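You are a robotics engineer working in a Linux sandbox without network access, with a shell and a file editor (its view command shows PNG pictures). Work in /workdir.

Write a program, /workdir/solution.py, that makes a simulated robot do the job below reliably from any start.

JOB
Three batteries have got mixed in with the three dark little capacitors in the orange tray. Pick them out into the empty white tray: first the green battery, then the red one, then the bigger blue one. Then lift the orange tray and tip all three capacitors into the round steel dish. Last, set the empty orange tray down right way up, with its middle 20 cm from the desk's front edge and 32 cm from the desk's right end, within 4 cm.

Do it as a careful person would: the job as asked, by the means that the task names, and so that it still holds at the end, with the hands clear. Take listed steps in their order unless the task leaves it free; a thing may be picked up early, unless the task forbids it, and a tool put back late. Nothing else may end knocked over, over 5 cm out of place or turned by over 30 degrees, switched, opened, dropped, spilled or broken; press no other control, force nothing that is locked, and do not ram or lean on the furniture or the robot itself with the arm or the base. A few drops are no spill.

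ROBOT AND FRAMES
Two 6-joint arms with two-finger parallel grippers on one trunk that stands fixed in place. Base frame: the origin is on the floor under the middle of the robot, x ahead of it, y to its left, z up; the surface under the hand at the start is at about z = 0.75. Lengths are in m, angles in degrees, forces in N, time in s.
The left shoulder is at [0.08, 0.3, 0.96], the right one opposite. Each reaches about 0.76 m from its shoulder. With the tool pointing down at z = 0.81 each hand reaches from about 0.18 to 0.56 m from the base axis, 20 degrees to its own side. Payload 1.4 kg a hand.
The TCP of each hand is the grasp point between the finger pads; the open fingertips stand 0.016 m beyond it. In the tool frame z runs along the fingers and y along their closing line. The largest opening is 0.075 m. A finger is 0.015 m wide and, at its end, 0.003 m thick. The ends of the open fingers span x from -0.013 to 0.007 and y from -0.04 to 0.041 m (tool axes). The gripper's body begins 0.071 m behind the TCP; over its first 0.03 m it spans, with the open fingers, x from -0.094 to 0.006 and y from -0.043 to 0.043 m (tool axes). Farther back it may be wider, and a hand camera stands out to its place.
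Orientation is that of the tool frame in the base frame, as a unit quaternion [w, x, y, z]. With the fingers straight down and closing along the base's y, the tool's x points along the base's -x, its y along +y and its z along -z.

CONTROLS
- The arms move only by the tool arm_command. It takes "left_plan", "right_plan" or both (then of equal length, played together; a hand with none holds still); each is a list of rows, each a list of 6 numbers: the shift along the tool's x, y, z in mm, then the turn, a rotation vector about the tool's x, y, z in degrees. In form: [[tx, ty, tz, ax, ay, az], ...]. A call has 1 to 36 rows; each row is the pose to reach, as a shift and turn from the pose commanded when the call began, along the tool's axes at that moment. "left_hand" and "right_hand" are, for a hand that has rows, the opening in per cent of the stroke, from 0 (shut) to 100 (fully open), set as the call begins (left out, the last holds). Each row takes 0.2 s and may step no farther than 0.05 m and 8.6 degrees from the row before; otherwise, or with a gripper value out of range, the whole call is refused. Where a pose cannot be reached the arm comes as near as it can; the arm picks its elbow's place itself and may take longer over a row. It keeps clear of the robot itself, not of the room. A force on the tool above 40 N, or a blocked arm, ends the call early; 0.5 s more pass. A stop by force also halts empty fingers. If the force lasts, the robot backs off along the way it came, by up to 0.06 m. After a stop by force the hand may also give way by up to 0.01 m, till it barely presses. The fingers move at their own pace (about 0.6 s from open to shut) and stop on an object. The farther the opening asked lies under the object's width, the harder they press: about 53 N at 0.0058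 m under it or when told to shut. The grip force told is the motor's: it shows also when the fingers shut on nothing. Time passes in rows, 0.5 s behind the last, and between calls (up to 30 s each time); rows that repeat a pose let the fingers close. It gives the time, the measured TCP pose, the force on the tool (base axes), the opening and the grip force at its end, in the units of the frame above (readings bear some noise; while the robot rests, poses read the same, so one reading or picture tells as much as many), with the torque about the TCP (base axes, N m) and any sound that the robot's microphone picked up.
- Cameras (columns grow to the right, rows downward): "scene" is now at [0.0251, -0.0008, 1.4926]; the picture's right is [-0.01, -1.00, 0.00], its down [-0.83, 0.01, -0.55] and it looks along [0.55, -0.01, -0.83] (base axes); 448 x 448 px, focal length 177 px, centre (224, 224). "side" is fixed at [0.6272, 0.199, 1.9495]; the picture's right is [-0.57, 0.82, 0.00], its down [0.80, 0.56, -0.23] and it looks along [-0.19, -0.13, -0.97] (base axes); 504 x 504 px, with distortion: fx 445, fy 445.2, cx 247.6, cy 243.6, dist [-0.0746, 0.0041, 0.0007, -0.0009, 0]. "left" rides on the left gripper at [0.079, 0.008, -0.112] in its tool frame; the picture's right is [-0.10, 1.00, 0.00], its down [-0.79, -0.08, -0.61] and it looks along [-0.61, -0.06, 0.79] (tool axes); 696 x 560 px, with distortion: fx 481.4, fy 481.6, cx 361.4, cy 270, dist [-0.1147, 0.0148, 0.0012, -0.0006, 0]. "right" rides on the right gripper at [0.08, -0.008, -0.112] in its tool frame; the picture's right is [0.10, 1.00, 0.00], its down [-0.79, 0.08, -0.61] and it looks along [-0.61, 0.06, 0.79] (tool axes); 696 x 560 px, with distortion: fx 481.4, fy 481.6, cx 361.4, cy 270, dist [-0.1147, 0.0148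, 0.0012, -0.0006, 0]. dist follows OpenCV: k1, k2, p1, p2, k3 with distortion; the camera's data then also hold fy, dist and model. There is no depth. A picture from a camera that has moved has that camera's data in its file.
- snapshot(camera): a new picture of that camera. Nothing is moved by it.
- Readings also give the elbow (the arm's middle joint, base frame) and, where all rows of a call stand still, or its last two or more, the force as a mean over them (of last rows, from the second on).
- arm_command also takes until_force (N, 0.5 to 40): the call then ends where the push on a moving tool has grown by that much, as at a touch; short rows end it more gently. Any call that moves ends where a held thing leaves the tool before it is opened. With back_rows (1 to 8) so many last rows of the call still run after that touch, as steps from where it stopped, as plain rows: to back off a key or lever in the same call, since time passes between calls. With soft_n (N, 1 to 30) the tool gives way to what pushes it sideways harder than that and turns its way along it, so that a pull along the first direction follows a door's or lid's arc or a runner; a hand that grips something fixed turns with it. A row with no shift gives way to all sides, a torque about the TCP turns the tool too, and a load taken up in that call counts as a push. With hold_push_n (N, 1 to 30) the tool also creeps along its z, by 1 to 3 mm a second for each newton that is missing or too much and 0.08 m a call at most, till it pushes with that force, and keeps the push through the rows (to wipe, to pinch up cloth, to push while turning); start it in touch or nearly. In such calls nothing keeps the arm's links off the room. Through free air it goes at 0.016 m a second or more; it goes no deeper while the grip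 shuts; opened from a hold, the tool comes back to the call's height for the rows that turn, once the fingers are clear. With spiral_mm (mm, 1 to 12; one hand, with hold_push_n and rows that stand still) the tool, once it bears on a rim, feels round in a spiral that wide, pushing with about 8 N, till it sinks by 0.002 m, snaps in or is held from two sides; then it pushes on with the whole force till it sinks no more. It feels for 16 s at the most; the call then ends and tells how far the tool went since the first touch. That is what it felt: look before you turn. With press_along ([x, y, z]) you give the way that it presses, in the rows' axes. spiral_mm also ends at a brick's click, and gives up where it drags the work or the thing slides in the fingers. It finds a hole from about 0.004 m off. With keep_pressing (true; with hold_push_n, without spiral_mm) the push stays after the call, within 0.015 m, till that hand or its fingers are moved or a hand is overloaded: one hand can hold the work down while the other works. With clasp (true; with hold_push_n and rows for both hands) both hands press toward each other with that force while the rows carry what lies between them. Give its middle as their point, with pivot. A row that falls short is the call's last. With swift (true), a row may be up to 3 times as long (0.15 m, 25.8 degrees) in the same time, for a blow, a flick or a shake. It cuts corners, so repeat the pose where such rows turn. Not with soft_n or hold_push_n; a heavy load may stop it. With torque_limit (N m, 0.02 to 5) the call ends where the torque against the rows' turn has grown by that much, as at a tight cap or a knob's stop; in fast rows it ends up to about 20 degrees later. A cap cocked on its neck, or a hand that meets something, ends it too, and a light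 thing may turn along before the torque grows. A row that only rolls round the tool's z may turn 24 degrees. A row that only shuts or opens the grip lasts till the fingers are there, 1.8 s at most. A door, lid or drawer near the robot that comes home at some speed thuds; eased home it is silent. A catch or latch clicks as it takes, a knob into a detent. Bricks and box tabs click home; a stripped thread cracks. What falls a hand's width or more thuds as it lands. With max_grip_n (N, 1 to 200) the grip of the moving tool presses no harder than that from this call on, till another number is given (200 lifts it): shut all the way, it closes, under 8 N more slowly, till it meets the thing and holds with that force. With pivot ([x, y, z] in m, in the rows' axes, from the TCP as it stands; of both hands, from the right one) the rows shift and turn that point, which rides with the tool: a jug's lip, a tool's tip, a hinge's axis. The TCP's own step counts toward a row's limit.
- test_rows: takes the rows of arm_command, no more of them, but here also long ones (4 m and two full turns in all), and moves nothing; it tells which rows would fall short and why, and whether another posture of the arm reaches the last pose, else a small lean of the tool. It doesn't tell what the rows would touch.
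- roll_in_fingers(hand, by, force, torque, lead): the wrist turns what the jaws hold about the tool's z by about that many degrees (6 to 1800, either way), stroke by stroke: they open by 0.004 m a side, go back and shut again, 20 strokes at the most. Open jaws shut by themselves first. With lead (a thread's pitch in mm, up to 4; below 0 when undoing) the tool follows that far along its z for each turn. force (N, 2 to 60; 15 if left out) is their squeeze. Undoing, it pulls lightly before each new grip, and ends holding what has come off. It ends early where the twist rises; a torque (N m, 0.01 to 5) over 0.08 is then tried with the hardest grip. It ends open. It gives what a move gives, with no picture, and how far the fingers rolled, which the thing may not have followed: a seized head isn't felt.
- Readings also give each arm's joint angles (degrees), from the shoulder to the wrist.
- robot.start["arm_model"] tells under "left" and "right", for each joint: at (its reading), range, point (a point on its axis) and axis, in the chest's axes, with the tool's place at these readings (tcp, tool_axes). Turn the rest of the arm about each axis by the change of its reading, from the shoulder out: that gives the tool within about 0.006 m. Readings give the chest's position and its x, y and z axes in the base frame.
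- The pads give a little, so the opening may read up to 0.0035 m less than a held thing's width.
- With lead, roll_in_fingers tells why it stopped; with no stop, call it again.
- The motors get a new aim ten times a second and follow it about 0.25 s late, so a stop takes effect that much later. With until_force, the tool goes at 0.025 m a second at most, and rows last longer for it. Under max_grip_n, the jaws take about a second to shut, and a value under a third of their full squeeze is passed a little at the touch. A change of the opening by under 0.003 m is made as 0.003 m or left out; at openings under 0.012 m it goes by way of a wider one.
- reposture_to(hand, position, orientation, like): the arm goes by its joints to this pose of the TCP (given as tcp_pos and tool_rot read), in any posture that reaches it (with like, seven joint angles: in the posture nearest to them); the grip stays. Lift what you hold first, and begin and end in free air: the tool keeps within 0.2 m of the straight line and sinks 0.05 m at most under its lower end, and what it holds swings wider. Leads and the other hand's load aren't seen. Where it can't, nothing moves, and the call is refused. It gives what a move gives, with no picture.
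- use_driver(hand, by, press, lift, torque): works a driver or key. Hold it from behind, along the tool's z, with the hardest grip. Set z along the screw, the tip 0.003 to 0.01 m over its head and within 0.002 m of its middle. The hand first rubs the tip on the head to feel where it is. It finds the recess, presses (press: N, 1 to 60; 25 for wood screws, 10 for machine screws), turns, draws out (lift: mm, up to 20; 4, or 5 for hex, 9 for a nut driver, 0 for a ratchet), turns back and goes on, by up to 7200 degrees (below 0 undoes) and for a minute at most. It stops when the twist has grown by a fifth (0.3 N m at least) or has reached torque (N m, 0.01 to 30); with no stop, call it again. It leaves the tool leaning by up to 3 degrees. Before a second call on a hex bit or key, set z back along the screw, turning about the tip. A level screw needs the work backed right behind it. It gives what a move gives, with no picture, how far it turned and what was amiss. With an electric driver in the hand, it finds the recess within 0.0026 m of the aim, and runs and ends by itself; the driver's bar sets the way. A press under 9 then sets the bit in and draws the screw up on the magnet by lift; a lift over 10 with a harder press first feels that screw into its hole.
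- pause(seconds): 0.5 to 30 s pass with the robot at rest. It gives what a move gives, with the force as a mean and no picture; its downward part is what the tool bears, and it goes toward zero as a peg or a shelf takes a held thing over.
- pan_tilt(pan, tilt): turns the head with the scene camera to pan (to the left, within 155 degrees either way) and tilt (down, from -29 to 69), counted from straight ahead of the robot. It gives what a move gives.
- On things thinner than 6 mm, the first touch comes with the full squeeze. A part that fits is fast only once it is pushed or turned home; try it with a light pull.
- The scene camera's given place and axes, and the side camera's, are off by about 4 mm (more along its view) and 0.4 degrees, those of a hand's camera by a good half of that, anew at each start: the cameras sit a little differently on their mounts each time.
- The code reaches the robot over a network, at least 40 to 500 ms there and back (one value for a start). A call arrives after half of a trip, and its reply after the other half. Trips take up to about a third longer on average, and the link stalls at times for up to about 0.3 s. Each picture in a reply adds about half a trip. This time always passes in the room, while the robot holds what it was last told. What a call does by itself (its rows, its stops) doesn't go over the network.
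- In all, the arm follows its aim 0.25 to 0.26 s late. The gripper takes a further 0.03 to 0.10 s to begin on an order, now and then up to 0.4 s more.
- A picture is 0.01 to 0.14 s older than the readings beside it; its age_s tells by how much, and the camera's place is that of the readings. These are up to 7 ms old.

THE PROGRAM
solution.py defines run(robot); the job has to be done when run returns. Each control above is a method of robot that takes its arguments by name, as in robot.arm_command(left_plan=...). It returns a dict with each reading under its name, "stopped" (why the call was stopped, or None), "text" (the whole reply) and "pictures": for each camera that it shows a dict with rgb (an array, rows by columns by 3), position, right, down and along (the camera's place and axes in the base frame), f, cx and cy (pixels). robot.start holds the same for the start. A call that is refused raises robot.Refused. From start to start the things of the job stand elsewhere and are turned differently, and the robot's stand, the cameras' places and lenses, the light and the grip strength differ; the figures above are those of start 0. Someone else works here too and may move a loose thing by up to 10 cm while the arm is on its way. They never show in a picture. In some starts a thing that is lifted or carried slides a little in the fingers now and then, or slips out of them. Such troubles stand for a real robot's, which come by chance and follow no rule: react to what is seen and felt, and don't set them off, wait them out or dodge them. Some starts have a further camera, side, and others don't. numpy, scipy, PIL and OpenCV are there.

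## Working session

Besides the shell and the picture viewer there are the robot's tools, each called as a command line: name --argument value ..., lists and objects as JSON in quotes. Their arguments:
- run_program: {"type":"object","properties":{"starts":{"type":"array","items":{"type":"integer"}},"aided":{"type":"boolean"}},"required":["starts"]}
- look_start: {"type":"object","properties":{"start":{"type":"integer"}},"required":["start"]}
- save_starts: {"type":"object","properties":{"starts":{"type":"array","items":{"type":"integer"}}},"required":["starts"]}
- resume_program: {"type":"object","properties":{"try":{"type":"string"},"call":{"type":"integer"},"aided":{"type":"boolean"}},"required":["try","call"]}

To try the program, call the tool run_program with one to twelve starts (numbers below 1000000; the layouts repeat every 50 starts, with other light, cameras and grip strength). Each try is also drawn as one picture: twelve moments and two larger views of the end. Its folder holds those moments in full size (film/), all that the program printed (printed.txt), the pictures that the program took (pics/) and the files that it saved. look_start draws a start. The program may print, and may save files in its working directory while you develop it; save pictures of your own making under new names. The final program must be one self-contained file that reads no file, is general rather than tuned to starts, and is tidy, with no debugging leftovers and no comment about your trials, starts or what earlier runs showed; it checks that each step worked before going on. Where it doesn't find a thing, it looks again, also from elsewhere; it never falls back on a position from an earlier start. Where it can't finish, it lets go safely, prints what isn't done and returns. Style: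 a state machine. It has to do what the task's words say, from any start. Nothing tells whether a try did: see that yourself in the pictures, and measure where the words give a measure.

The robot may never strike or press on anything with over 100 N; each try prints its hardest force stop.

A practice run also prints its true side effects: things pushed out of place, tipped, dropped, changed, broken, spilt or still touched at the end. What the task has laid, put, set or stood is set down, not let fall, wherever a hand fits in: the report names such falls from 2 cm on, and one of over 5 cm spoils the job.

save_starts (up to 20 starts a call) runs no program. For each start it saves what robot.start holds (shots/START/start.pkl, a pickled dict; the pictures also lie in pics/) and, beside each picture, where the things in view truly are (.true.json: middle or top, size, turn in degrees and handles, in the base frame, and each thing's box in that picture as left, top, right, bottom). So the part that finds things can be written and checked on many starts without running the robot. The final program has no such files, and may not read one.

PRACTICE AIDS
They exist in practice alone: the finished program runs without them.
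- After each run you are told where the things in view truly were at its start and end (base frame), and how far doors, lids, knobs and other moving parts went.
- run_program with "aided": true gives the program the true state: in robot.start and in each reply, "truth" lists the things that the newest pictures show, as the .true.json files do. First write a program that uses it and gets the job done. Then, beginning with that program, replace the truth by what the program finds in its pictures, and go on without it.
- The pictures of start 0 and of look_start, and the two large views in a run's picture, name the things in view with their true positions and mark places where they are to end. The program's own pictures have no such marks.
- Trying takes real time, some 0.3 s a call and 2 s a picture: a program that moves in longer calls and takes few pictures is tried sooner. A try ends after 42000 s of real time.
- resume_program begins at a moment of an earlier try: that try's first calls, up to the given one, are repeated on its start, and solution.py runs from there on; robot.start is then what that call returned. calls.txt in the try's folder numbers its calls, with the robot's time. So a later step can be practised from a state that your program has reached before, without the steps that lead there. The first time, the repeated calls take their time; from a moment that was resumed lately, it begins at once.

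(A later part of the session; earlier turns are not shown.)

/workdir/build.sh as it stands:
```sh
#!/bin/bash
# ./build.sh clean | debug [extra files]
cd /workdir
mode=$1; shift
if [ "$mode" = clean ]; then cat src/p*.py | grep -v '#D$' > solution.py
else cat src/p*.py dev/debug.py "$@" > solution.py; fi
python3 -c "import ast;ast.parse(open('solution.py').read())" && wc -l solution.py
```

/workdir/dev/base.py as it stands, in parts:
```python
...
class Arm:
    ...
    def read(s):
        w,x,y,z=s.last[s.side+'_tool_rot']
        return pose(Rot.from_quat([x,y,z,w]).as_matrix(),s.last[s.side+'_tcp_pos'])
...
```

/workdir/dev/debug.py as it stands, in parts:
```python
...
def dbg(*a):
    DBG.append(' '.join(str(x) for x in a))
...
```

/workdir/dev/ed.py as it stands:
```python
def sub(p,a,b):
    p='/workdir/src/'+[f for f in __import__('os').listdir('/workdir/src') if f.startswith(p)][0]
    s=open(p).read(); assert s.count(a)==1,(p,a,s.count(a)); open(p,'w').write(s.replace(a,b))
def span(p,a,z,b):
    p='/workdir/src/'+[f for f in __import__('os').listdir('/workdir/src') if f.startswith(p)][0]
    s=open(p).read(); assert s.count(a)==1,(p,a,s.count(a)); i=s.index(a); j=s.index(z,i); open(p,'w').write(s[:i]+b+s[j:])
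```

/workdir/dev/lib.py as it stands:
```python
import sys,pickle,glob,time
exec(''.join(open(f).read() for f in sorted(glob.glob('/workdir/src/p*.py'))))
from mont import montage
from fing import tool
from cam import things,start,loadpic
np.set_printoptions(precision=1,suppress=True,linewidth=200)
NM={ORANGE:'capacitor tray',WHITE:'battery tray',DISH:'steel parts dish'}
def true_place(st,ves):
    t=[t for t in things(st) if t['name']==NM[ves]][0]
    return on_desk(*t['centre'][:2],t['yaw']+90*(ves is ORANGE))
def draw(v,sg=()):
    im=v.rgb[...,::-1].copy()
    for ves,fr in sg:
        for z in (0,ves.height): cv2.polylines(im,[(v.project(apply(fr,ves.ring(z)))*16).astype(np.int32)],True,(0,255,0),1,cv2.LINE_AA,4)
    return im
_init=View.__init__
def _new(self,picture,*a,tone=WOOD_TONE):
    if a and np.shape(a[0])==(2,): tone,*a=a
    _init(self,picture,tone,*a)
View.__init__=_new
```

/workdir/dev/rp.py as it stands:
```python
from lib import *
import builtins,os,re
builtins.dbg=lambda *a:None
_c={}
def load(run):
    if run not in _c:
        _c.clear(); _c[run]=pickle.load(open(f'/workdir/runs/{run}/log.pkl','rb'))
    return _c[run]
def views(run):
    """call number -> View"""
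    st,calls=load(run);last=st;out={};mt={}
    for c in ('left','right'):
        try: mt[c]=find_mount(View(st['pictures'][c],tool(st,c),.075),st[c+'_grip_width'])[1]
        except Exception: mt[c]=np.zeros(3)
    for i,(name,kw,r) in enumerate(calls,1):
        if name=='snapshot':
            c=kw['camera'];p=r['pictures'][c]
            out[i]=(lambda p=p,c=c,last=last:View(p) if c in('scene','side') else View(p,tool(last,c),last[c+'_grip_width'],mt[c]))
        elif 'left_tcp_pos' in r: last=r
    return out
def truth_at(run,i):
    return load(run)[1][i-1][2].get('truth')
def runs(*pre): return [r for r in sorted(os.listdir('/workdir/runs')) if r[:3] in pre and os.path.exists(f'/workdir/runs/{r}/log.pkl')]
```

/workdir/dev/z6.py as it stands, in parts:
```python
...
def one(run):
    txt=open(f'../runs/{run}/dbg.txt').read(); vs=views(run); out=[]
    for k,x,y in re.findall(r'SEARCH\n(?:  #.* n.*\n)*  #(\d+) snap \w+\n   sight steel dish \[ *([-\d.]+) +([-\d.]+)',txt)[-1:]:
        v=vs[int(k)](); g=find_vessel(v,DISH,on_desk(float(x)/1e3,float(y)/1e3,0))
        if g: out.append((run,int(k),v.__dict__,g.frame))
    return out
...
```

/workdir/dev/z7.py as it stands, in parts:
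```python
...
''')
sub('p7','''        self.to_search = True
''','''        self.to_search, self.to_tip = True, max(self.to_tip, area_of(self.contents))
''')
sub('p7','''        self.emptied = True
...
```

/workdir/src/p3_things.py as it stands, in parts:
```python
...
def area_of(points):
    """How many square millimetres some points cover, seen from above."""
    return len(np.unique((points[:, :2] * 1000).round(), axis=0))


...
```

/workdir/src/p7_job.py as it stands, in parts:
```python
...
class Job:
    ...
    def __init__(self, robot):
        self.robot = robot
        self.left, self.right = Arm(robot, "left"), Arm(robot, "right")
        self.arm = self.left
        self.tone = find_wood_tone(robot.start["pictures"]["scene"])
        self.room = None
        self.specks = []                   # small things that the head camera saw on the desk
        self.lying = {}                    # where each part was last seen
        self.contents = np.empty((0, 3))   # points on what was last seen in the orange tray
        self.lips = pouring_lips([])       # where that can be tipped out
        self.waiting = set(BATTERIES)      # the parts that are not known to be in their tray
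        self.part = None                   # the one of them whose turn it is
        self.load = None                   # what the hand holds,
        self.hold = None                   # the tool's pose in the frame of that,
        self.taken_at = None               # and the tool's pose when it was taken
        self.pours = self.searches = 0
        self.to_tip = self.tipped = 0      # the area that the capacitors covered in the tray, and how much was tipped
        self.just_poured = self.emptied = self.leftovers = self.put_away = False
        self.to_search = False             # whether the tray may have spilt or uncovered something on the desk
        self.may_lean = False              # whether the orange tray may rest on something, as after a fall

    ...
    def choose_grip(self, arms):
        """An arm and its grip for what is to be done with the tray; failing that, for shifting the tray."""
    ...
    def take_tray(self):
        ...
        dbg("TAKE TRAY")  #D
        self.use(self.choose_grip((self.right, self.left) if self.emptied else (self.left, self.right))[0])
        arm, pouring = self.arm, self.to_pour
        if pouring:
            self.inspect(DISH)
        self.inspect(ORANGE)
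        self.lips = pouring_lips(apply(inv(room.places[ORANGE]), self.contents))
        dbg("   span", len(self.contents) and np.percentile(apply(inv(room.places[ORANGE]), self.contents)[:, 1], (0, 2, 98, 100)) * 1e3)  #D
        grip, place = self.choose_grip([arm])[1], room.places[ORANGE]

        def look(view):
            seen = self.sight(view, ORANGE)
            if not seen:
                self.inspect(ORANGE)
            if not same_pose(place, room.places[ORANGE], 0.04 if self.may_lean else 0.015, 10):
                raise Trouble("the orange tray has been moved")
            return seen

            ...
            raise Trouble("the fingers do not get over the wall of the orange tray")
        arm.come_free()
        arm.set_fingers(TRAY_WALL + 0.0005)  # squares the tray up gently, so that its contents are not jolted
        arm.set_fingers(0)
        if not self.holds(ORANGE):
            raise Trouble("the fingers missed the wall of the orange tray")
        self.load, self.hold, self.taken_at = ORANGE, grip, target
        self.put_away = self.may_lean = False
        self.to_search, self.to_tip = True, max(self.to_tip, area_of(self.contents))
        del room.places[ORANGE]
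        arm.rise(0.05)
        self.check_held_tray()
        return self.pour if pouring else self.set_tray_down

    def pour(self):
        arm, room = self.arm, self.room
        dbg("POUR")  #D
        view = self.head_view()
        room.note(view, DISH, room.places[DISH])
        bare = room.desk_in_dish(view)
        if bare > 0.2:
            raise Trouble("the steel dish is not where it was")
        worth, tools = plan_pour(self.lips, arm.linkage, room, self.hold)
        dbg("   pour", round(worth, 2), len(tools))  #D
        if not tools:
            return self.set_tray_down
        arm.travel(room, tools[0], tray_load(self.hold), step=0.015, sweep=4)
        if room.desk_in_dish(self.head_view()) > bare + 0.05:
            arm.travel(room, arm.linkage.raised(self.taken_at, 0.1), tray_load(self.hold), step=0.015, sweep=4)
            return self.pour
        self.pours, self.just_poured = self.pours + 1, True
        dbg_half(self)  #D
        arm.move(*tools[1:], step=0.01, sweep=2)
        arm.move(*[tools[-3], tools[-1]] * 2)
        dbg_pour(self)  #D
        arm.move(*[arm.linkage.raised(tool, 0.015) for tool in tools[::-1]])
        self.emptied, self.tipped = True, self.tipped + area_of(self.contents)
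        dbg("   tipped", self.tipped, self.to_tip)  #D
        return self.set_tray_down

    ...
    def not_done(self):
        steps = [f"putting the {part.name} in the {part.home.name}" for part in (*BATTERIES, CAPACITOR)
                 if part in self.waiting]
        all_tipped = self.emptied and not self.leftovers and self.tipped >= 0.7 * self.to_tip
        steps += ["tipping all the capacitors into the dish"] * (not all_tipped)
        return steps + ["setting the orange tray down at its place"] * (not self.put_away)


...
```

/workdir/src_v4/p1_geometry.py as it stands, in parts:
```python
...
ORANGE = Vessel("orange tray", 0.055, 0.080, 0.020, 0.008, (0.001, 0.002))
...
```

```bash
cd /workdir; grep -h "tipped" runs/040_*/dbg.txt | tr '\n' ' '; echo; grep -B4 -A14 "left the tool" runs/040_start144/dbg.txt | grep -v "^TROUBLE" | cut -c1-150 | sed 's/TRUE.*//' | head -22; grep -A14 "^POUR" runs/040_start145/dbg.txt | cut -c1-150; grep -A3 "^SET DOWN" runs/040_start143/dbg.txt | cut -c1-150; cd dev; cat > dishend.py <<'E'
from rp import *
# the last hand picture of the dish in each run
tiles=[]
for run in sys.argv[1:]:
    txt=open(f'../runs/{run}/dbg.txt').read(); vs=views(run)
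    k=re.findall(r'#(\d+) snap \w+\n   sight steel dish \[',txt)[-1]
    im=vs[int(k)]().rgb[...,::-1].copy(); cv2.putText(im,run,(5,20),0,.7,(0,0,255),2); tiles.append(cv2.resize(im,None,fx=.7,fy=.7))
cv2.imwrite('m1.png',np.hstack(tiles))
E
./py dishend.py 040_start146 037_start134
```

```text
   tipped 1160 1274    tipped 1301 1301    tipped 1295 1295    tipped 1389 1389    tipped 1297 1297    tipped 1321 1321    tipped 596 596    tipped 1250 1250    tipped 1256 1256    tipped 1225 1225    tipped 1320 1320    tipped 531 531 
  #87 l n15 t144.6 aim[443.8 -43.9 893.2] lag[-2.4  1.6 -0.3] [ 0.2  0.5 -0.1] w1.9 F[-12.5   9.   -4.2] m7 
   tipped 1256 1256
SET DOWN
   spot False [ 462. -218.] -15
  #88 l n19 t153.9 aim[ 472.7 -137.2  805.5] lag[ 4.2 -1.9 11.7] [-1.1 -0.5  0.5] w0.0 F[ 0.   0.2 -0.6] m29 stopped in row 19 (left hand): the held t
RECOVER
  #89 l n4 t155.7 aim[ 476.9 -139.1  817.2] lag[ 0.   0.  -0.1] [0. 0. 0.] w12.0 F[-1.6 -0.1 -0.4] m28 
  #90 l n5 t157.5 aim[ 476.9 -139.1  867.2] lag[ -1.5   2.3 -11.1] [0.8 0.6 0. ] w12.0 F[ 0.4  0.5 -2.9] m22 
SURVEY
  #91 l n18 t162.1 aim[220.  460.  933.3] lag[ 2.9  0.  -2.8] [ 0.  -0.4 -0.1] w12.0 F[-2.3 -2.3 -1.5] m23 
  #92 snap scene
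room [ 552. -238.] [array([509.7, 351.5]), array([541.8, -32.1]), array([ 463.7, -214.6])] specks []
CHECK FALLEN
  #93 l n24 t168.7 aim[ 385.8 -176.7  843.4] lag[ 1.8 -1.9  5.6] [-0.7 -0.1  0.2] w75.0 F[-4.5  6.5 -1.1] m14 
  #94 snap left
   held 1.0 [-3.5  1.2  9. ] [ 0.5  0.6 -1.2]
   sight orange tray [ 465.5 -215.5] yaw 165.5 s0.99 d1.0 e[0.4 0.5 0.6] 
SEARCH
  #95 l n8 t171.9 aim[453.6  -4.7 896.8] lag[ 0.3  0.1 -8.1] [0.6 0.1 0.2] w75.0 F[ 3.4 -2.7 -1.7] m32 
POUR
  #87 snap scene
   dish wood 0.013
   pour 0.8 9
  #88 l n26 t141.8 aim[399.7 -76.2 878.6] lag[-1.5  3.2  0.1] [ 0.5  0.2 -0.1] w2.3 F[ 2.  -1.4 -0.4] m14 
  #89 snap scene
   dish wood 0.0
  #90 l n36 t150.6 aim[428.6 -22.2 863.6] lag[-2.7  1.1  0.8] [ 1.3  1.5 -0. ] w2.3 F[2.8 1.7 0.4] m12 
  #91 l n4 t152.2 aim[430.9 -16.8 862.8] lag[-2.4 -0.3 -2. ] [ 1.7  0.7 -0.2] w2.3 F[0.2 0.9 0.5] m7 
  #92 l n9 t154.9 aim[430.9 -16.8 862.8] lag[-2.1 -0.3 -2. ] [ 1.3  0.2 -0.6] w2.3 F[ 0.4  2.5 -0.8] m7 
  #93 l n14 t158.6 aim[399.7 -76.2 889.1] lag[-1.   1.8  1.7] [-0.2  0.3 -0.2] w2.3 F[-4.1  3.6 -1.9] m12 
   tipped 1225 1225
SET DOWN
   spot False [520.3 114. ] 60
  #94 l n16 t166.9 aim[446.7 144.6 811.1] lag[-1.8 -2.7  1.9] [-0.8  0.6  0. ] w2.3 F[-0.2 -0.7  0.7] m27 
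SET DOWN
   spot True [ 492.7 -213. ] -15
  #94 l n19 t152.9 aim[ 503.  -133.9  808.5] lag[0.8 4.3 1.5] [0.4 0.4 0.3] w2.2 F[-7.   7.7  0.2] m13 
  #95 snap left
```

View /workdir/dev/m1.png

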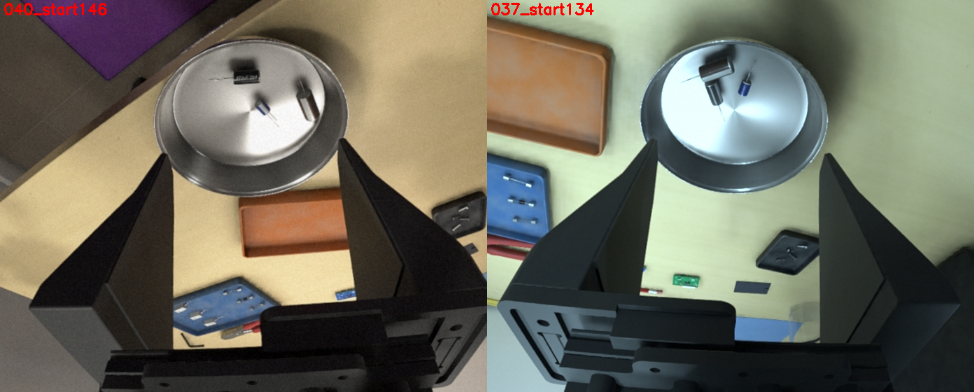

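```bash
cd /workdir/dev; cat > z8.py <<'E'
from ed import *
sub('p7','''        self.to_tip = self.tipped = 0      # the area that the capacitors covered in the tray, and how much was tipped
''','''        self.carried = []                  # the area that the tray's contents covered, each time that it was lifted
        self.tipped = 0                    # how much of that has been tipped out
''')
sub('p7','''        grip, place = self.choose_grip([arm])[1], room.places[ORANGE]
''','''        grip, place, area = self.choose_grip([arm])[1], room.places[ORANGE], area_of(self.contents)
''')
sub('p7','''        self.to_search, self.to_tip = True, max(self.to_tip, area_of(self.contents))
''','''        self.to_search = True
        self.carried.append(area)
''')
sub('p7','self.tipped + area_of(self.contents)','self.tipped + self.carried[-1]')
sub('p7','self.tipped, self.to_tip)  #D','self.tipped, self.carried)  #D')
sub('p7','self.tipped >= 0.7 * self.to_tip','self.tipped >= 0.7 * max(self.carried)')
E
./py z8.py; cd ..; ./build.sh debug
```

```text
1800 solution.py
```

run_program --starts '[148,149,150,151,152,153,154,155,156,157,158,159]'

```text
start 148: the program ran to its end; ended at 520 s after 269 calls; force stops 0; side effects: none; picture: runs/041_start148/film.png
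truly, at the start (base frame, m): small battery middle [0.455, 0.14, 0.759], turned 0.0 degrees; battery tray middle [0.461, 0.313, 0.758], turned -131.0 degrees; small battery middle [0.455, 0.1, 0.759], turned 0.0 degrees; aa battery middle [0.455, 0.06, 0.761], turned 0.0 degrees; capacitor tray middle [0.47, 0.1, 0.76], turned -90.0 degrees; steel parts dish middle [0.391, -0.087, 0.771], turned -100.0 degrees; capacitor middle [0.505, 0.149, 0.759], turned -90.0 degrees; capacitor middle [0.508, 0.109, 0.758], turned -90.0 degrees; capacitor middle [0.505, 0.064, 0.76], turned -90.0 degrees; bare desk strip top [0.43, -0.03, 0.75], turned -90.0 degrees; glass fuse middle [0.642, -0.302, 0.757], turned -98.0 degrees; power resistor middle [0.636, -0.408, 0.758], turned -84.0 degrees; blown fuse middle [0.682, -0.304, 0.757], turned -88.0 degrees; parts tray middle [0.685, -0.37, 0.758], turned -92.0 degrees; power resistor middle [0.68, -0.41, 0.758], turned -89.0 degrees; glass fuse middle [0.722, -0.305, 0.757], turned -78.0 degrees
truly, at the end (base frame, m): small battery middle [0.457, 0.346, 0.759], turned -2.0 degrees; battery tray middle [0.461, 0.313, 0.758], turned -131.0 degrees; small battery middle [0.458, 0.313, 0.759], turned -2.0 degrees; aa battery middle [0.461, 0.279, 0.761], turned -3.0 degrees; capacitor tray middle [0.512, -0.286, 0.76], turned -97.0 degrees; steel parts dish middle [0.391, -0.087, 0.771], turned -100.0 degrees; capacitor middle [0.379, -0.053, 0.769], turned -127.0 degrees; capacitor middle [0.352, -0.115, 0.768], turned -27.0 degrees; capacitor middle [0.432, -0.104, 0.77], turned 82.0 degrees; bare desk strip top [0.43, -0.03, 0.75], turned -90.0 degrees; plastic jug middle [0.534, 0.637, 0.818], turned -10.0 degrees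; power resistor middle [0.636, -0.408, 0.758], turned -84.0 degrees
Trouble: the left arm was stopped in row 6 (left hand): the held thing left the tool; the commanded pose is now the measured one
off goal [12.6 -4.4]
The job is done.

start 149: the program ran to its end; ended at 239 s after 133 calls; force stops 0; side effects: none; picture: runs/041_start149/film.png
truly, at the start (base frame, m): small battery middle [0.505, 0.24, 0.759], turned 0.0 degrees; battery tray middle [0.519, 0.467, 0.758], turned 164.0 degrees; small battery middle [0.505, 0.2, 0.759], turned 0.0 degrees; aa battery middle [0.505, 0.16, 0.761], turned 0.0 degrees; capacitor tray middle [0.52, 0.2, 0.76], turned -90.0 degrees; steel parts dish middle [0.418, -0.011, 0.771], turned -91.0 degrees; capacitor middle [0.555, 0.249, 0.759], turned -90.0 degrees; capacitor middle [0.558, 0.209, 0.758], turned -90.0 degrees; capacitor middle [0.555, 0.164, 0.76], turned -90.0 degrees; bare desk strip top [0.48, 0.07, 0.75], turned -90.0 degrees; power resistor middle [0.686, -0.308, 0.758], turned -84.0 degrees; glass fuse middle [0.692, -0.202, 0.757], turned -98.0 degrees; precision screwdriver middle [0.723, -0.421, 0.756], turned -6.0 degrees; power resistor middle [0.73, -0.31, 0.758], turned -89.0 degrees; case screw middle [0.702, 0.158, 0.756], turned 50.0 degrees; parts tray middle [0.735, -0.27, 0.758], turned -92.0 degrees
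truly, at the end (base frame, m): small battery middle [0.511, 0.503, 0.759], turned 2.0 degrees; battery tray middle [0.519, 0.467, 0.758], turned 164.0 degrees; small battery middle [0.514, 0.472, 0.759], turned 2.0 degrees; aa battery middle [0.512, 0.435, 0.761], turned 2.0 degrees; capacitor tray middle [0.548, -0.177, 0.76], turned -86.0 degrees; steel parts dish middle [0.418, -0.011, 0.771], turned -91.0 degrees; capacitor middle [0.41, 0.029, 0.769], turned 14.0 degrees; capacitor middle [0.411, 0.023, 0.768], turned -168.0 degrees; capacitor middle [0.448, -0.022, 0.77], turned -168.0 degrees; bare desk strip top [0.48, 0.07, 0.75], turned -90.0 degrees
off goal [-1.8  9.1]
The job is done.

start 150: the program ran to its end; ended at 162 s after 110 calls; force stops 0; side effects: none; picture: runs/041_start150/film.png
truly, at the start (base frame, m): small battery middle [0.505, 0.24, 0.759], turned 0.0 degrees; battery tray middle [0.516, 0.413, 0.758], turned -27.0 degrees; small battery middle [0.505, 0.2, 0.759], turned 0.0 degrees; aa battery middle [0.505, 0.16, 0.761], turned 0.0 degrees; capacitor tray middle [0.52, 0.2, 0.76], turned -90.0 degrees; steel parts dish middle [0.468, 0.028, 0.771], turned 178.0 degrees; capacitor middle [0.555, 0.249, 0.759], turned -90.0 degrees; capacitor middle [0.555, 0.164, 0.76], turned -90.0 degrees; bare desk strip top [0.48, 0.07, 0.75], turned -90.0 degrees; power resistor middle [0.686, -0.308, 0.758], turned -84.0 degrees; glass fuse middle [0.692, -0.202, 0.757], turned -98.0 degrees; precision screwdriver middle [0.723, -0.421, 0.756], turned -6.0 degrees; power resistor middle [0.73, -0.31, 0.758], turned -89.0 degrees; parts tray middle [0.735, -0.27, 0.758], turned -92.0 degrees; blown fuse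 middle [0.732, -0.204, 0.757], turned -88.0 degrees; precision screwdriver middle [0.733, -0.454, 0.756], turned 3.0 degrees
truly, at the end (base frame, m): small battery middle [0.506, 0.45, 0.759], turned 2.0 degrees; battery tray middle [0.517, 0.413, 0.758], turned -27.0 degrees; small battery middle [0.51, 0.414, 0.759], turned 2.0 degrees; aa battery middle [0.508, 0.387, 0.761], turned 3.0 degrees; capacitor tray middle [0.551, -0.156, 0.76], turned -88.0 degrees; steel parts dish middle [0.468, 0.028, 0.771], turned 178.0 degrees; capacitor middle [0.45, 0.078, 0.769], turned -170.0 degrees; capacitor middle [0.448, 0.02, 0.768], turned 77.0 degrees; capacitor middle [0.464, 0.058, 0.77], turned -68.0 degrees; bare desk strip top [0.48, 0.07, 0.75], turned -90.0 degrees
truly, parts that move: computer power button slides from 0 (shut) to 2 (open) mm: -0 at the start, -0 to -0 on the way, -0 at the end
off goal [ 3.3 28.4]
The job is done.

start 151: the program ran to its end; ended at 250 s after 131 calls; force stops 0; side effects: none; picture: runs/041_start151/film.png
truly, at the start (base frame, m): small battery middle [0.455, 0.14, 0.759], turned 0.0 degrees; battery tray middle [0.453, 0.36, 0.758], turned 106.0 degrees; small battery middle [0.455, 0.1, 0.759], turned 0.0 degrees; aa battery middle [0.455, 0.06, 0.761], turned 0.0 degrees; capacitor tray middle [0.47, 0.1, 0.76], turned -90.0 degrees; steel parts dish middle [0.41, -0.1, 0.771], turned -90.0 degrees; capacitor middle [0.505, 0.149, 0.759], turned -90.0 degrees; capacitor middle [0.508, 0.109, 0.758], turned -90.0 degrees; capacitor middle [0.505, 0.064, 0.76], turned -90.0 degrees; bare desk strip top [0.43, -0.03, 0.75], turned -90.0 degrees; glass fuse middle [0.642, -0.302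, 0.757], turned -98.0 degrees; power resistor middle [0.636, -0.408, 0.758], turned -84.0 degrees; blown fuse middle [0.682, -0.304, 0.757], turned -88.0 degrees; parts tray middle [0.685, -0.37, 0.758], turned -92.0 degrees; power resistor middle [0.68, -0.41, 0.758], turned -89.0 degrees; glass fuse middle [0.722, -0.305, 0.757], turned -78.0 degrees
truly, at the end (base frame, m): small battery middle [0.46, 0.392, 0.759], turned 0.0 degrees; battery tray middle [0.453, 0.36, 0.758], turned 106.0 degrees; small battery middle [0.447, 0.356, 0.759], turned 0.0 degrees; aa battery middle [0.433, 0.316, 0.761], turned 15.0 degrees; capacitor tray middle [0.497, -0.273, 0.76], turned -88.0 degrees; steel parts dish middle [0.41, -0.1, 0.771], turned -90.0 degrees; capacitor middle [0.392, -0.069, 0.783], turned -84.0 degrees; capacitor middle [0.4, -0.079, 0.768], turned 52.0 degrees; capacitor middle [0.453, -0.085, 0.77], turned -47.0 degrees; bare desk strip top [0.43, -0.03, 0.75], turned -90.0 degrees; plastic jug middle [0.534, 0.637, 0.818], turned -10.0 degrees; computer power button middle [0.605, 0.497, 1.121], slid to -0.0 (shut 0.0, open 0.002)
truly, parts that move: computer power button slides from 0 (shut) to 2 (open) mm: -0 at the start, -0 to -0 on the way, -0 at the end
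off goal [-2.7  6.5]
The job is done.

start 152: the program ran to its end; ended at 226 s after 147 calls; force stops 0; side effects: none; picture: runs/041_start152/film.png
truly, at the start (base frame, m): small battery middle [0.555, 0.19, 0.759], turned 0.0 degrees; battery tray middle [0.57, 0.383, 0.758], turned 28.0 degrees; small battery middle [0.555, 0.15, 0.759], turned 0.0 degrees; aa battery middle [0.555, 0.11, 0.761], turned 0.0 degrees; capacitor tray middle [0.57, 0.15, 0.76], turned -90.0 degrees; steel parts dish middle [0.563, -0.029, 0.771], turned 99.0 degrees; capacitor middle [0.605, 0.199, 0.759], turned -90.0 degrees; capacitor middle [0.605, 0.114, 0.76], turned -90.0 degrees; bare desk strip top [0.53, 0.02, 0.75], turned -90.0 degrees; power resistor middle [0.736, -0.358, 0.758], turned -84.0 degrees; glass fuse middle [0.742, -0.252, 0.757], turned -98.0 degrees; power resistor middle [0.78, -0.36, 0.758], turned -89.0 degrees; blown fuse middle [0.782, -0.254, 0.757], turned -88.0 degrees; parts tray middle [0.785, -0.32, 0.758], turned -92.0 degrees; precision screwdriver middle [0.773, -0.471, 0.756], turned -6.0 degrees; case screw middle [0.752, 0.108, 0.756], turned 50.0 degrees
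truly, at the end (base frame, m): small battery middle [0.565, 0.416, 0.759], turned -4.0 degrees; battery tray middle [0.57, 0.383, 0.758], turned 28.0 degrees; small battery middle [0.56, 0.384, 0.759], turned -4.0 degrees; aa battery middle [0.554, 0.353, 0.761], turned -4.0 degrees; capacitor tray middle [0.611, -0.239, 0.76], turned -89.0 degrees; steel parts dish middle [0.563, -0.029, 0.771], turned 100.0 degrees; capacitor middle [0.552, -0.02, 0.769], turned 136.0 degrees; capacitor middle [0.578, -0.008, 0.768], turned -125.0 degrees; capacitor middle [0.597, 0.014, 0.77], turned -47.0 degrees; bare desk strip top [0.53, 0.02, 0.75], turned -90.0 degrees
off goal [ 8.4 -3.3]
The job is done.

start 153: the program ran to its end; ended at 241 s after 141 calls; force stops 0; side effects: none; picture: runs/041_start153/film.png
truly, at the start (base frame, m): small battery middle [0.555, 0.19, 0.759], turned 0.0 degrees; battery tray middle [0.575, 0.369, 0.758], turned 96.0 degrees; small battery middle [0.555, 0.15, 0.759], turned 0.0 degrees; aa battery middle [0.555, 0.11, 0.761], turned 0.0 degrees; capacitor tray middle [0.57, 0.15, 0.76], turned -90.0 degrees; steel parts dish middle [0.547, -0.06, 0.771], turned -90.0 degrees; capacitor middle [0.605, 0.199, 0.759], turned -90.0 degrees; capacitor middle [0.605, 0.114, 0.76], turned -90.0 degrees; bare desk strip top [0.53, 0.02, 0.75], turned -90.0 degrees; power resistor middle [0.736, -0.358, 0.758], turned -84.0 degrees; glass fuse middle [0.742, -0.252, 0.757], turned -98.0 degrees; power resistor middle [0.78, -0.36, 0.758], turned -89.0 degrees; blown fuse middle [0.782, -0.254, 0.757], turned -88.0 degrees; parts tray middle [0.785, -0.32, 0.758], turned -92.0 degrees; precision screwdriver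 middle [0.773, -0.471, 0.756], turned -6.0 degrees; case screw middle [0.752, 0.108, 0.756], turned 50.0 degrees
truly, at the end (base frame, m): small battery middle [0.571, 0.403, 0.759], turned 2.0 degrees; battery tray middle [0.575, 0.369, 0.758], turned 96.0 degrees; small battery middle [0.565, 0.369, 0.759], turned 1.0 degrees; aa battery middle [0.564, 0.337, 0.761], turned 2.0 degrees; capacitor tray middle [0.609, -0.24, 0.76], turned -76.0 degrees; steel parts dish middle [0.547, -0.06, 0.771], turned -90.0 degrees; capacitor middle [0.578, -0.04, 0.769], turned 134.0 degrees; capacitor middle [0.556, -0.012, 0.77], turned -17.0 degrees; bare desk strip top [0.53, 0.02, 0.75], turned -90.0 degrees
truly, parts that move: computer power button slides from 0 (shut) to 2 (open) mm: -0 at the start, -0 to -0 on the way, -0 at the end
off goal [ 7.1 -9.3]
The job is done.

start 154: the program ran to its end; ended at 238 s after 155 calls; force stops 0; side effects: none; picture: runs/041_start154/film.png
truly, at the start (base frame, m): small battery middle [0.505, 0.14, 0.759], turned 0.0 degrees; battery tray middle [0.521, 0.38, 0.758], turned -18.0 degrees; small battery middle [0.505, 0.1, 0.759], turned 0.0 degrees; aa battery middle [0.505, 0.06, 0.761], turned 0.0 degrees; capacitor tray middle [0.52, 0.1, 0.76], turned -90.0 degrees; steel parts dish middle [0.46, -0.1, 0.771], turned -90.0 degrees; capacitor middle [0.555, 0.149, 0.759], turned -90.0 degrees; capacitor middle [0.558, 0.109, 0.758], turned -90.0 degrees; capacitor middle [0.555, 0.064, 0.76], turned -90.0 degrees; bare desk strip top [0.48, -0.03, 0.75], turned -90.0 degrees; power resistor middle [0.686, -0.408, 0.758], turned -84.0 degrees; parts tray middle [0.735, -0.37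, 0.758], turned -92.0 degrees; power resistor middle [0.73, -0.41, 0.758], turned -89.0 degrees; precision screwdriver middle [0.723, -0.521, 0.756], turned -6.0 degrees; plastic jug middle [0.584, 0.637, 0.818], turned -10.0 degrees; computer power button middle [0.655, 0.497, 1.121], slid to -0.0 (shut 0.0, open 0.002)
truly, at the end (base frame, m): small battery middle [0.512, 0.414, 0.759], turned 3.0 degrees; battery tray middle [0.521, 0.38, 0.758], turned -18.0 degrees; small battery middle [0.517, 0.383, 0.759], turned 3.0 degrees; aa battery middle [0.508, 0.354, 0.761], turned 3.0 degrees; capacitor tray middle [0.555, -0.28, 0.76], turned -92.0 degrees; steel parts dish middle [0.46, -0.1, 0.771], turned -90.0 degrees; capacitor middle [0.442, -0.082, 0.769], turned 152.0 degrees; capacitor middle [0.442, -0.066, 0.768], turned -9.0 degrees; capacitor middle [0.502, -0.069, 0.77], turned -54.0 degrees; bare desk strip top [0.48, -0.03, 0.75], turned -90.0 degrees; plastic jug middle [0.584, 0.637, 0.818], turned -10.0 degrees
truly, parts that move: computer power button slides from 0 (shut) to 2 (open) mm: -0 at the start, -0 to -0 on the way, -0 at the end
Trouble: the right arm was stopped in row 5 (right hand): the held thing left the tool; the commanded pose is now the measured one
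off goal [3.6 3.3]
The job is done.

start 155: the program ran to its end; ended at 215 s after 139 calls; force stops 0; side effects: none; picture: runs/041_start155/film.png
truly, at the start (base frame, m): small battery middle [0.505, 0.14, 0.759], turned 0.0 degrees; battery tray middle [0.525, 0.345, 0.758], turned 164.0 degrees; small battery middle [0.505, 0.1, 0.759], turned 0.0 degrees; aa battery middle [0.505, 0.06, 0.761], turned 0.0 degrees; capacitor tray middle [0.52, 0.1, 0.76], turned -90.0 degrees; steel parts dish middle [0.453, -0.087, 0.771], turned 82.0 degrees; capacitor middle [0.555, 0.149, 0.759], turned -90.0 degrees; capacitor middle [0.555, 0.064, 0.76], turned -90.0 degrees; bare desk strip top [0.48, -0.03, 0.75], turned -90.0 degrees; power resistor middle [0.686, -0.408, 0.758], turned -84.0 degrees; parts tray middle [0.735, -0.37, 0.758], turned -92.0 degrees; power resistor middle [0.73, -0.41, 0.758], turned -89.0 degrees; precision screwdriver middle [0.723, -0.521, 0.756], turned -6.0 degrees; plastic jug middle [0.584, 0.637, 0.818], turned -10.0 degrees; computer power button middle [0.655, 0.497, 1.121], slid to -0.0 (shut 0.0, open 0.002); case screw middle [0.702, 0.058, 0.756], turned 50.0 degrees
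truly, at the end (base frame, m): small battery middle [0.527, 0.378, 0.759], turned -1.0 degrees; battery tray middle [0.526, 0.345, 0.758], turned 164.0 degrees; small battery middle [0.521, 0.344, 0.759], turned -2.0 degrees; aa battery middle [0.523, 0.311, 0.761], turned -2.0 degrees; capacitor tray middle [0.561, -0.281, 0.76], turned -89.0 degrees; steel parts dish middle [0.453, -0.087, 0.771], turned 82.0 degrees; capacitor middle [0.43, -0.04, 0.769], turned -155.0 degrees; capacitor middle [0.442, -0.073, 0.768], turned 1.0 degrees; capacitor middle [0.491, -0.081, 0.77], turned 26.0 degrees; bare desk strip top [0.48, -0.03, 0.75], turned -90.0 degrees; plastic jug middle [0.584, 0.637, 0.818], turned -10.0 degrees
truly, parts that move: computer power button slides from 0 (shut) to 2 (open) mm: -0 at the start, -0 to -0 on the way, -0 at the end
off goal [10.8  2.9]
The job is done.

start 156: the program ran to its end; ended at 200 s after 129 calls; force stops 0; side effects: none; picture: runs/041_start156/film.png
truly, at the start (base frame, m): small battery middle [0.555, 0.14, 0.759], turned 0.0 degrees; battery tray middle [0.555, 0.314, 0.758], turned -138.0 degrees; small battery middle [0.555, 0.1, 0.759], turned 0.0 degrees; aa battery middle [0.555, 0.06, 0.761], turned 0.0 degrees; capacitor tray middle [0.57, 0.1, 0.76], turned -90.0 degrees; steel parts dish middle [0.647, -0.095, 0.771], turned -20.0 degrees; capacitor middle [0.605, 0.149, 0.759], turned -90.0 degrees; capacitor middle [0.605, 0.064, 0.76], turned -90.0 degrees; bare desk strip top [0.53, -0.03, 0.75], turned -90.0 degrees; power resistor middle [0.736, -0.408, 0.758], turned -84.0 degrees; parts tray middle [0.785, -0.37, 0.758], turned -92.0 degrees; power resistor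 middle [0.78, -0.41, 0.758], turned -89.0 degrees; plastic jug middle [0.634, 0.637, 0.818], turned -10.0 degrees; precision screwdriver middle [0.773, -0.521, 0.756], turned -6.0 degrees; computer power button middle [0.705, 0.497, 1.121], slid to -0.0 (shut 0.0, open 0.002); case screw middle [0.752, 0.058, 0.756], turned 50.0 degrees
truly, at the end (base frame, m): small battery middle [0.55, 0.348, 0.759], turned 0.0 degrees; battery tray middle [0.555, 0.314, 0.758], turned -138.0 degrees; small battery middle [0.547, 0.312, 0.759], turned 0.0 degrees; aa battery middle [0.553, 0.279, 0.761], turned 0.0 degrees; capacitor tray middle [0.624, -0.269, 0.76], turned -90.0 degrees; steel parts dish middle [0.647, -0.095, 0.771], turned -20.0 degrees; capacitor middle [0.608, -0.078, 0.769], turned -100.0 degrees; capacitor middle [0.64, -0.123, 0.768], turned 8.0 degrees; capacitor middle [0.601, -0.113, 0.77], turned -47.0 degrees; bare desk strip top [0.53, -0.03, 0.75], turned -90.0 degrees
truly, parts that move: computer power button slides from 0 (shut) to 2 (open) mm: -0 at the start, -0 to -0 on the way, -0 at the end
off goal [24.4 14.5]
The job is done.

start 157: the program ran to its end; ended at 171 s after 104 calls; force stops 0; side effects: none; picture: runs/041_start157/film.png
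truly, at the start (base frame, m): small battery middle [0.455, 0.24, 0.759], turned 0.0 degrees; battery tray middle [0.465, 0.476, 0.758], turned 154.0 degrees; small battery middle [0.455, 0.2, 0.759], turned 0.0 degrees; aa battery middle [0.455, 0.16, 0.761], turned 0.0 degrees; capacitor tray middle [0.47, 0.2, 0.76], turned -90.0 degrees; steel parts dish middle [0.449, 0.013, 0.771], turned 87.0 degrees; capacitor middle [0.505, 0.249, 0.759], turned -90.0 degrees; capacitor middle [0.508, 0.209, 0.758], turned -90.0 degrees; capacitor middle [0.505, 0.164, 0.76], turned -90.0 degrees; bare desk strip top [0.43, 0.07, 0.75], turned -90.0 degrees; power resistor middle [0.636, -0.308, 0.758], turned -84.0 degrees; glass fuse middle [0.642, -0.202, 0.757], turned -98.0 degrees; precision screwdriver middle [0.673, -0.421, 0.756], turned -6.0 degrees; power resistor middle [0.68, -0.31, 0.758], turned -89.0 degrees; case screw middle [0.652, 0.158, 0.756], turned 50.0 degrees; parts tray middle [0.685, -0.27, 0.758], turned -92.0 degrees
truly, at the end (base frame, m): small battery middle [0.463, 0.508, 0.759], turned -5.0 degrees; battery tray middle [0.465, 0.476, 0.758], turned 154.0 degrees; small battery middle [0.463, 0.475, 0.759], turned -5.0 degrees; aa battery middle [0.453, 0.442, 0.761], turned -5.0 degrees; capacitor tray middle [0.5, -0.177, 0.76], turned -95.0 degrees; steel parts dish middle [0.449, 0.013, 0.771], turned 87.0 degrees; capacitor middle [0.461, 0.012, 0.769], turned 169.0 degrees; capacitor middle [0.422, 0.034, 0.779], turned -163.0 degrees; capacitor middle [0.482, 0.052, 0.77], turned -38.0 degrees; bare desk strip top [0.43, 0.07, 0.75], turned -90.0 degrees; plastic jug middle [0.534, 0.737, 0.818], turned -10.0 degrees; computer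 power button middle [0.605, 0.597, 1.121], slid to -0.0 (shut 0.0, open 0.002)
truly, parts that move: computer power button slides from 0 (shut) to 2 (open) mm: -0 at the start, -0 to -0 on the way, -0 at the end
off goal [-0.9  3.9]
The job is done.

start 158: the program ran to its end; ended at 200 s after 136 calls; force stops 0; side effects: none; picture: runs/041_start158/film.png
truly, at the start (base frame, m): small battery middle [0.555, 0.24, 0.759], turned 0.0 degrees; battery tray middle [0.557, 0.422, 0.758], turned -161.0 degrees; small battery middle [0.555, 0.2, 0.759], turned 0.0 degrees; aa battery middle [0.555, 0.16, 0.761], turned 0.0 degrees; capacitor tray middle [0.57, 0.2, 0.76], turned -90.0 degrees; steel parts dish middle [0.492, 0.008, 0.771], turned -108.0 degrees; capacitor middle [0.605, 0.249, 0.759], turned -90.0 degrees; capacitor middle [0.608, 0.209, 0.758], turned -90.0 degrees; capacitor middle [0.605, 0.164, 0.76], turned -90.0 degrees; bare desk strip top [0.53, 0.07, 0.75], turned -90.0 degrees; power resistor middle [0.736, -0.308, 0.758], turned -84.0 degrees; glass fuse middle [0.742, -0.202, 0.757], turned -98.0 degrees; precision screwdriver middle [0.773, -0.421, 0.756], turned -6.0 degrees; case screw middle [0.752, 0.158, 0.756], turned 50.0 degrees; power resistor middle [0.78, -0.31, 0.758], turned -89.0 degrees; parts tray middle [0.785, -0.27, 0.758], turned -92.0 degrees
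truly, at the end (base frame, m): small battery middle [0.559, 0.456, 0.759], turned -4.0 degrees; battery tray middle [0.557, 0.422, 0.758], turned -161.0 degrees; small battery middle [0.557, 0.421, 0.759], turned -5.0 degrees; aa battery middle [0.542, 0.389, 0.761], turned -4.0 degrees; capacitor tray middle [0.596, -0.181, 0.76], turned -88.0 degrees; steel parts dish middle [0.492, 0.008, 0.771], turned -108.0 degrees; capacitor middle [0.5, 0.049, 0.769], turned -25.0 degrees; capacitor middle [0.45, 0.026, 0.768], turned 149.0 degrees; capacitor middle [0.504, 0.061, 0.77], turned -21.0 degrees; bare desk strip top [0.53, 0.07, 0.75], turned -90.0 degrees
truly, parts that move: computer power button slides from 0 (shut) to 2 (open) mm: -0 at the start, -0 to -0 on the way, -0 at the end
off goal [-5.7  2.2]
The job is done.

start 159: the program ran to its end; ended at 201 s after 131 calls; force stops 0; side effects: none; picture: runs/041_start159/film.png
truly, at the start (base frame, m): small battery middle [0.455, 0.19, 0.759], turned 0.0 degrees; battery tray middle [0.476, 0.402, 0.758], turned 164.0 degrees; small battery middle [0.455, 0.15, 0.759], turned 0.0 degrees; aa battery middle [0.455, 0.11, 0.761], turned 0.0 degrees; capacitor tray middle [0.47, 0.15, 0.76], turned -90.0 degrees; steel parts dish middle [0.512, -0.041, 0.771], turned 94.0 degrees; capacitor middle [0.505, 0.199, 0.759], turned -90.0 degrees; capacitor middle [0.508, 0.159, 0.758], turned -90.0 degrees; capacitor middle [0.505, 0.114, 0.76], turned -90.0 degrees; bare desk strip top [0.43, 0.02, 0.75], turned -90.0 degrees; power resistor middle [0.636, -0.358, 0.758], turned -84.0 degrees; glass fuse middle [0.642, -0.252, 0.757], turned -98.0 degrees; power resistor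 middle [0.68, -0.36, 0.758], turned -89.0 degrees; blown fuse middle [0.682, -0.254, 0.757], turned -88.0 degrees; parts tray middle [0.685, -0.32, 0.758], turned -92.0 degrees; precision screwdriver middle [0.673, -0.471, 0.756], turned -6.0 degrees
truly, at the end (base frame, m): small battery middle [0.473, 0.437, 0.759], turned 3.0 degrees; battery tray middle [0.477, 0.402, 0.758], turned 164.0 degrees; small battery middle [0.47, 0.409, 0.759], turned 3.0 degrees; aa battery middle [0.472, 0.371, 0.761], turned 2.0 degrees; capacitor tray middle [0.504, -0.242, 0.76], turned -87.0 degrees; steel parts dish middle [0.512, -0.041, 0.771], turned 94.0 degrees; capacitor middle [0.495, -0.032, 0.769], turned 153.0 degrees; capacitor middle [0.513, 0.006, 0.768], turned -84.0 degrees; capacitor middle [0.546, -0.05, 0.77], turned 10.0 degrees; bare desk strip top [0.43, 0.02, 0.75], turned -90.0 degrees; plastic jug middle [0.534, 0.687, 0.818], turned -10.0 degrees
off goal [ 4.3 -9.6]
The job is done.
```

```bash
cd /workdir; ls; ls runs | tail -30; cd dev; cat dishend.py; ./py dishend.py 041_start153
```

```text
build.sh
dev
pics
runs
shots
solution.py
src
src_v1
src_v2
src_v3
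src_v4
start0
039_start11
039_start16
039_start22
039_start27
039_start40
039_start9
040_start136
040_start137
040_start138
040_start139
040_start140
040_start141
040_start142
040_start143
040_start144
040_start145
040_start146
040_start147
041_start148
041_start149
041_start150
041_start151
041_start152
041_start153
041_start154
041_start155
041_start156
041_start157
041_start158
041_start159
from rp import *
# the last hand picture of the dish in each run
tiles=[]
for run in sys.argv[1:]:
    txt=open(f'../runs/{run}/dbg.txt').read(); vs=views(run)
    k=re.findall(r'#(\d+) snap \w+\n   sight steel dish \[',txt)[-1]
    im=vs[int(k)]().rgb[...,::-1].copy(); cv2.putText(im,run,(5,20),0,.7,(0,0,255),2); tiles.append(cv2.resize(im,None,fx=.7,fy=.7))
cv2.imwrite('m1.png',np.hstack(tiles))
```

View /workdir/dev/m1.png

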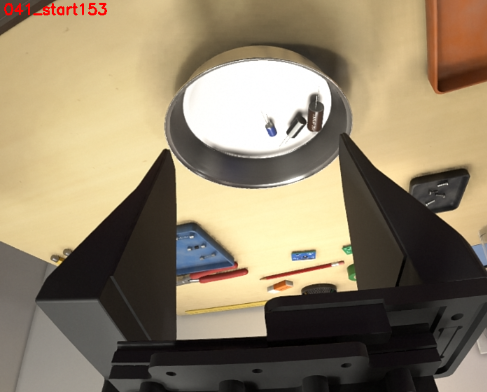

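```bash
cd /workdir; ls runs/041_start153 runs/041_start153/film; cat runs/041_start153/printed.txt | tail -20; wc -l src/*; cat build.sh
```

```text
runs/041_start153:
calls.txt
dbg.txt
film
film.png
log.pkl
pics
printed.txt
solution.py

runs/041_start153/film:
00_0s.png
01_11s.png
02_37s.png
03_58s.png
04_75s.png
05_93s.png
06_121s.png
07_139s.png
08_164s.png
09_187s.png
10_240s.png
11_241s.png
off goal [ 7.1 -9.3]
The job is done.
  167 src/p1_geometry.py
  310 src/p2_vision.py
  269 src/p3_things.py
  156 src/p4_kin.py
  219 src/p5_plan.py
  153 src/p6_arm.py
  465 src/p7_job.py
 1739 total
#!/bin/bash
# ./build.sh clean | debug [extra files]
cd /workdir
mode=$1; shift
if [ "$mode" = clean ]; then cat src/p*.py | grep -v '#D$' > solution.py
else cat src/p*.py dev/debug.py "$@" > solution.py; fi
python3 -c "import ast;ast.parse(open('solution.py').read())" && wc -l solution.py
```

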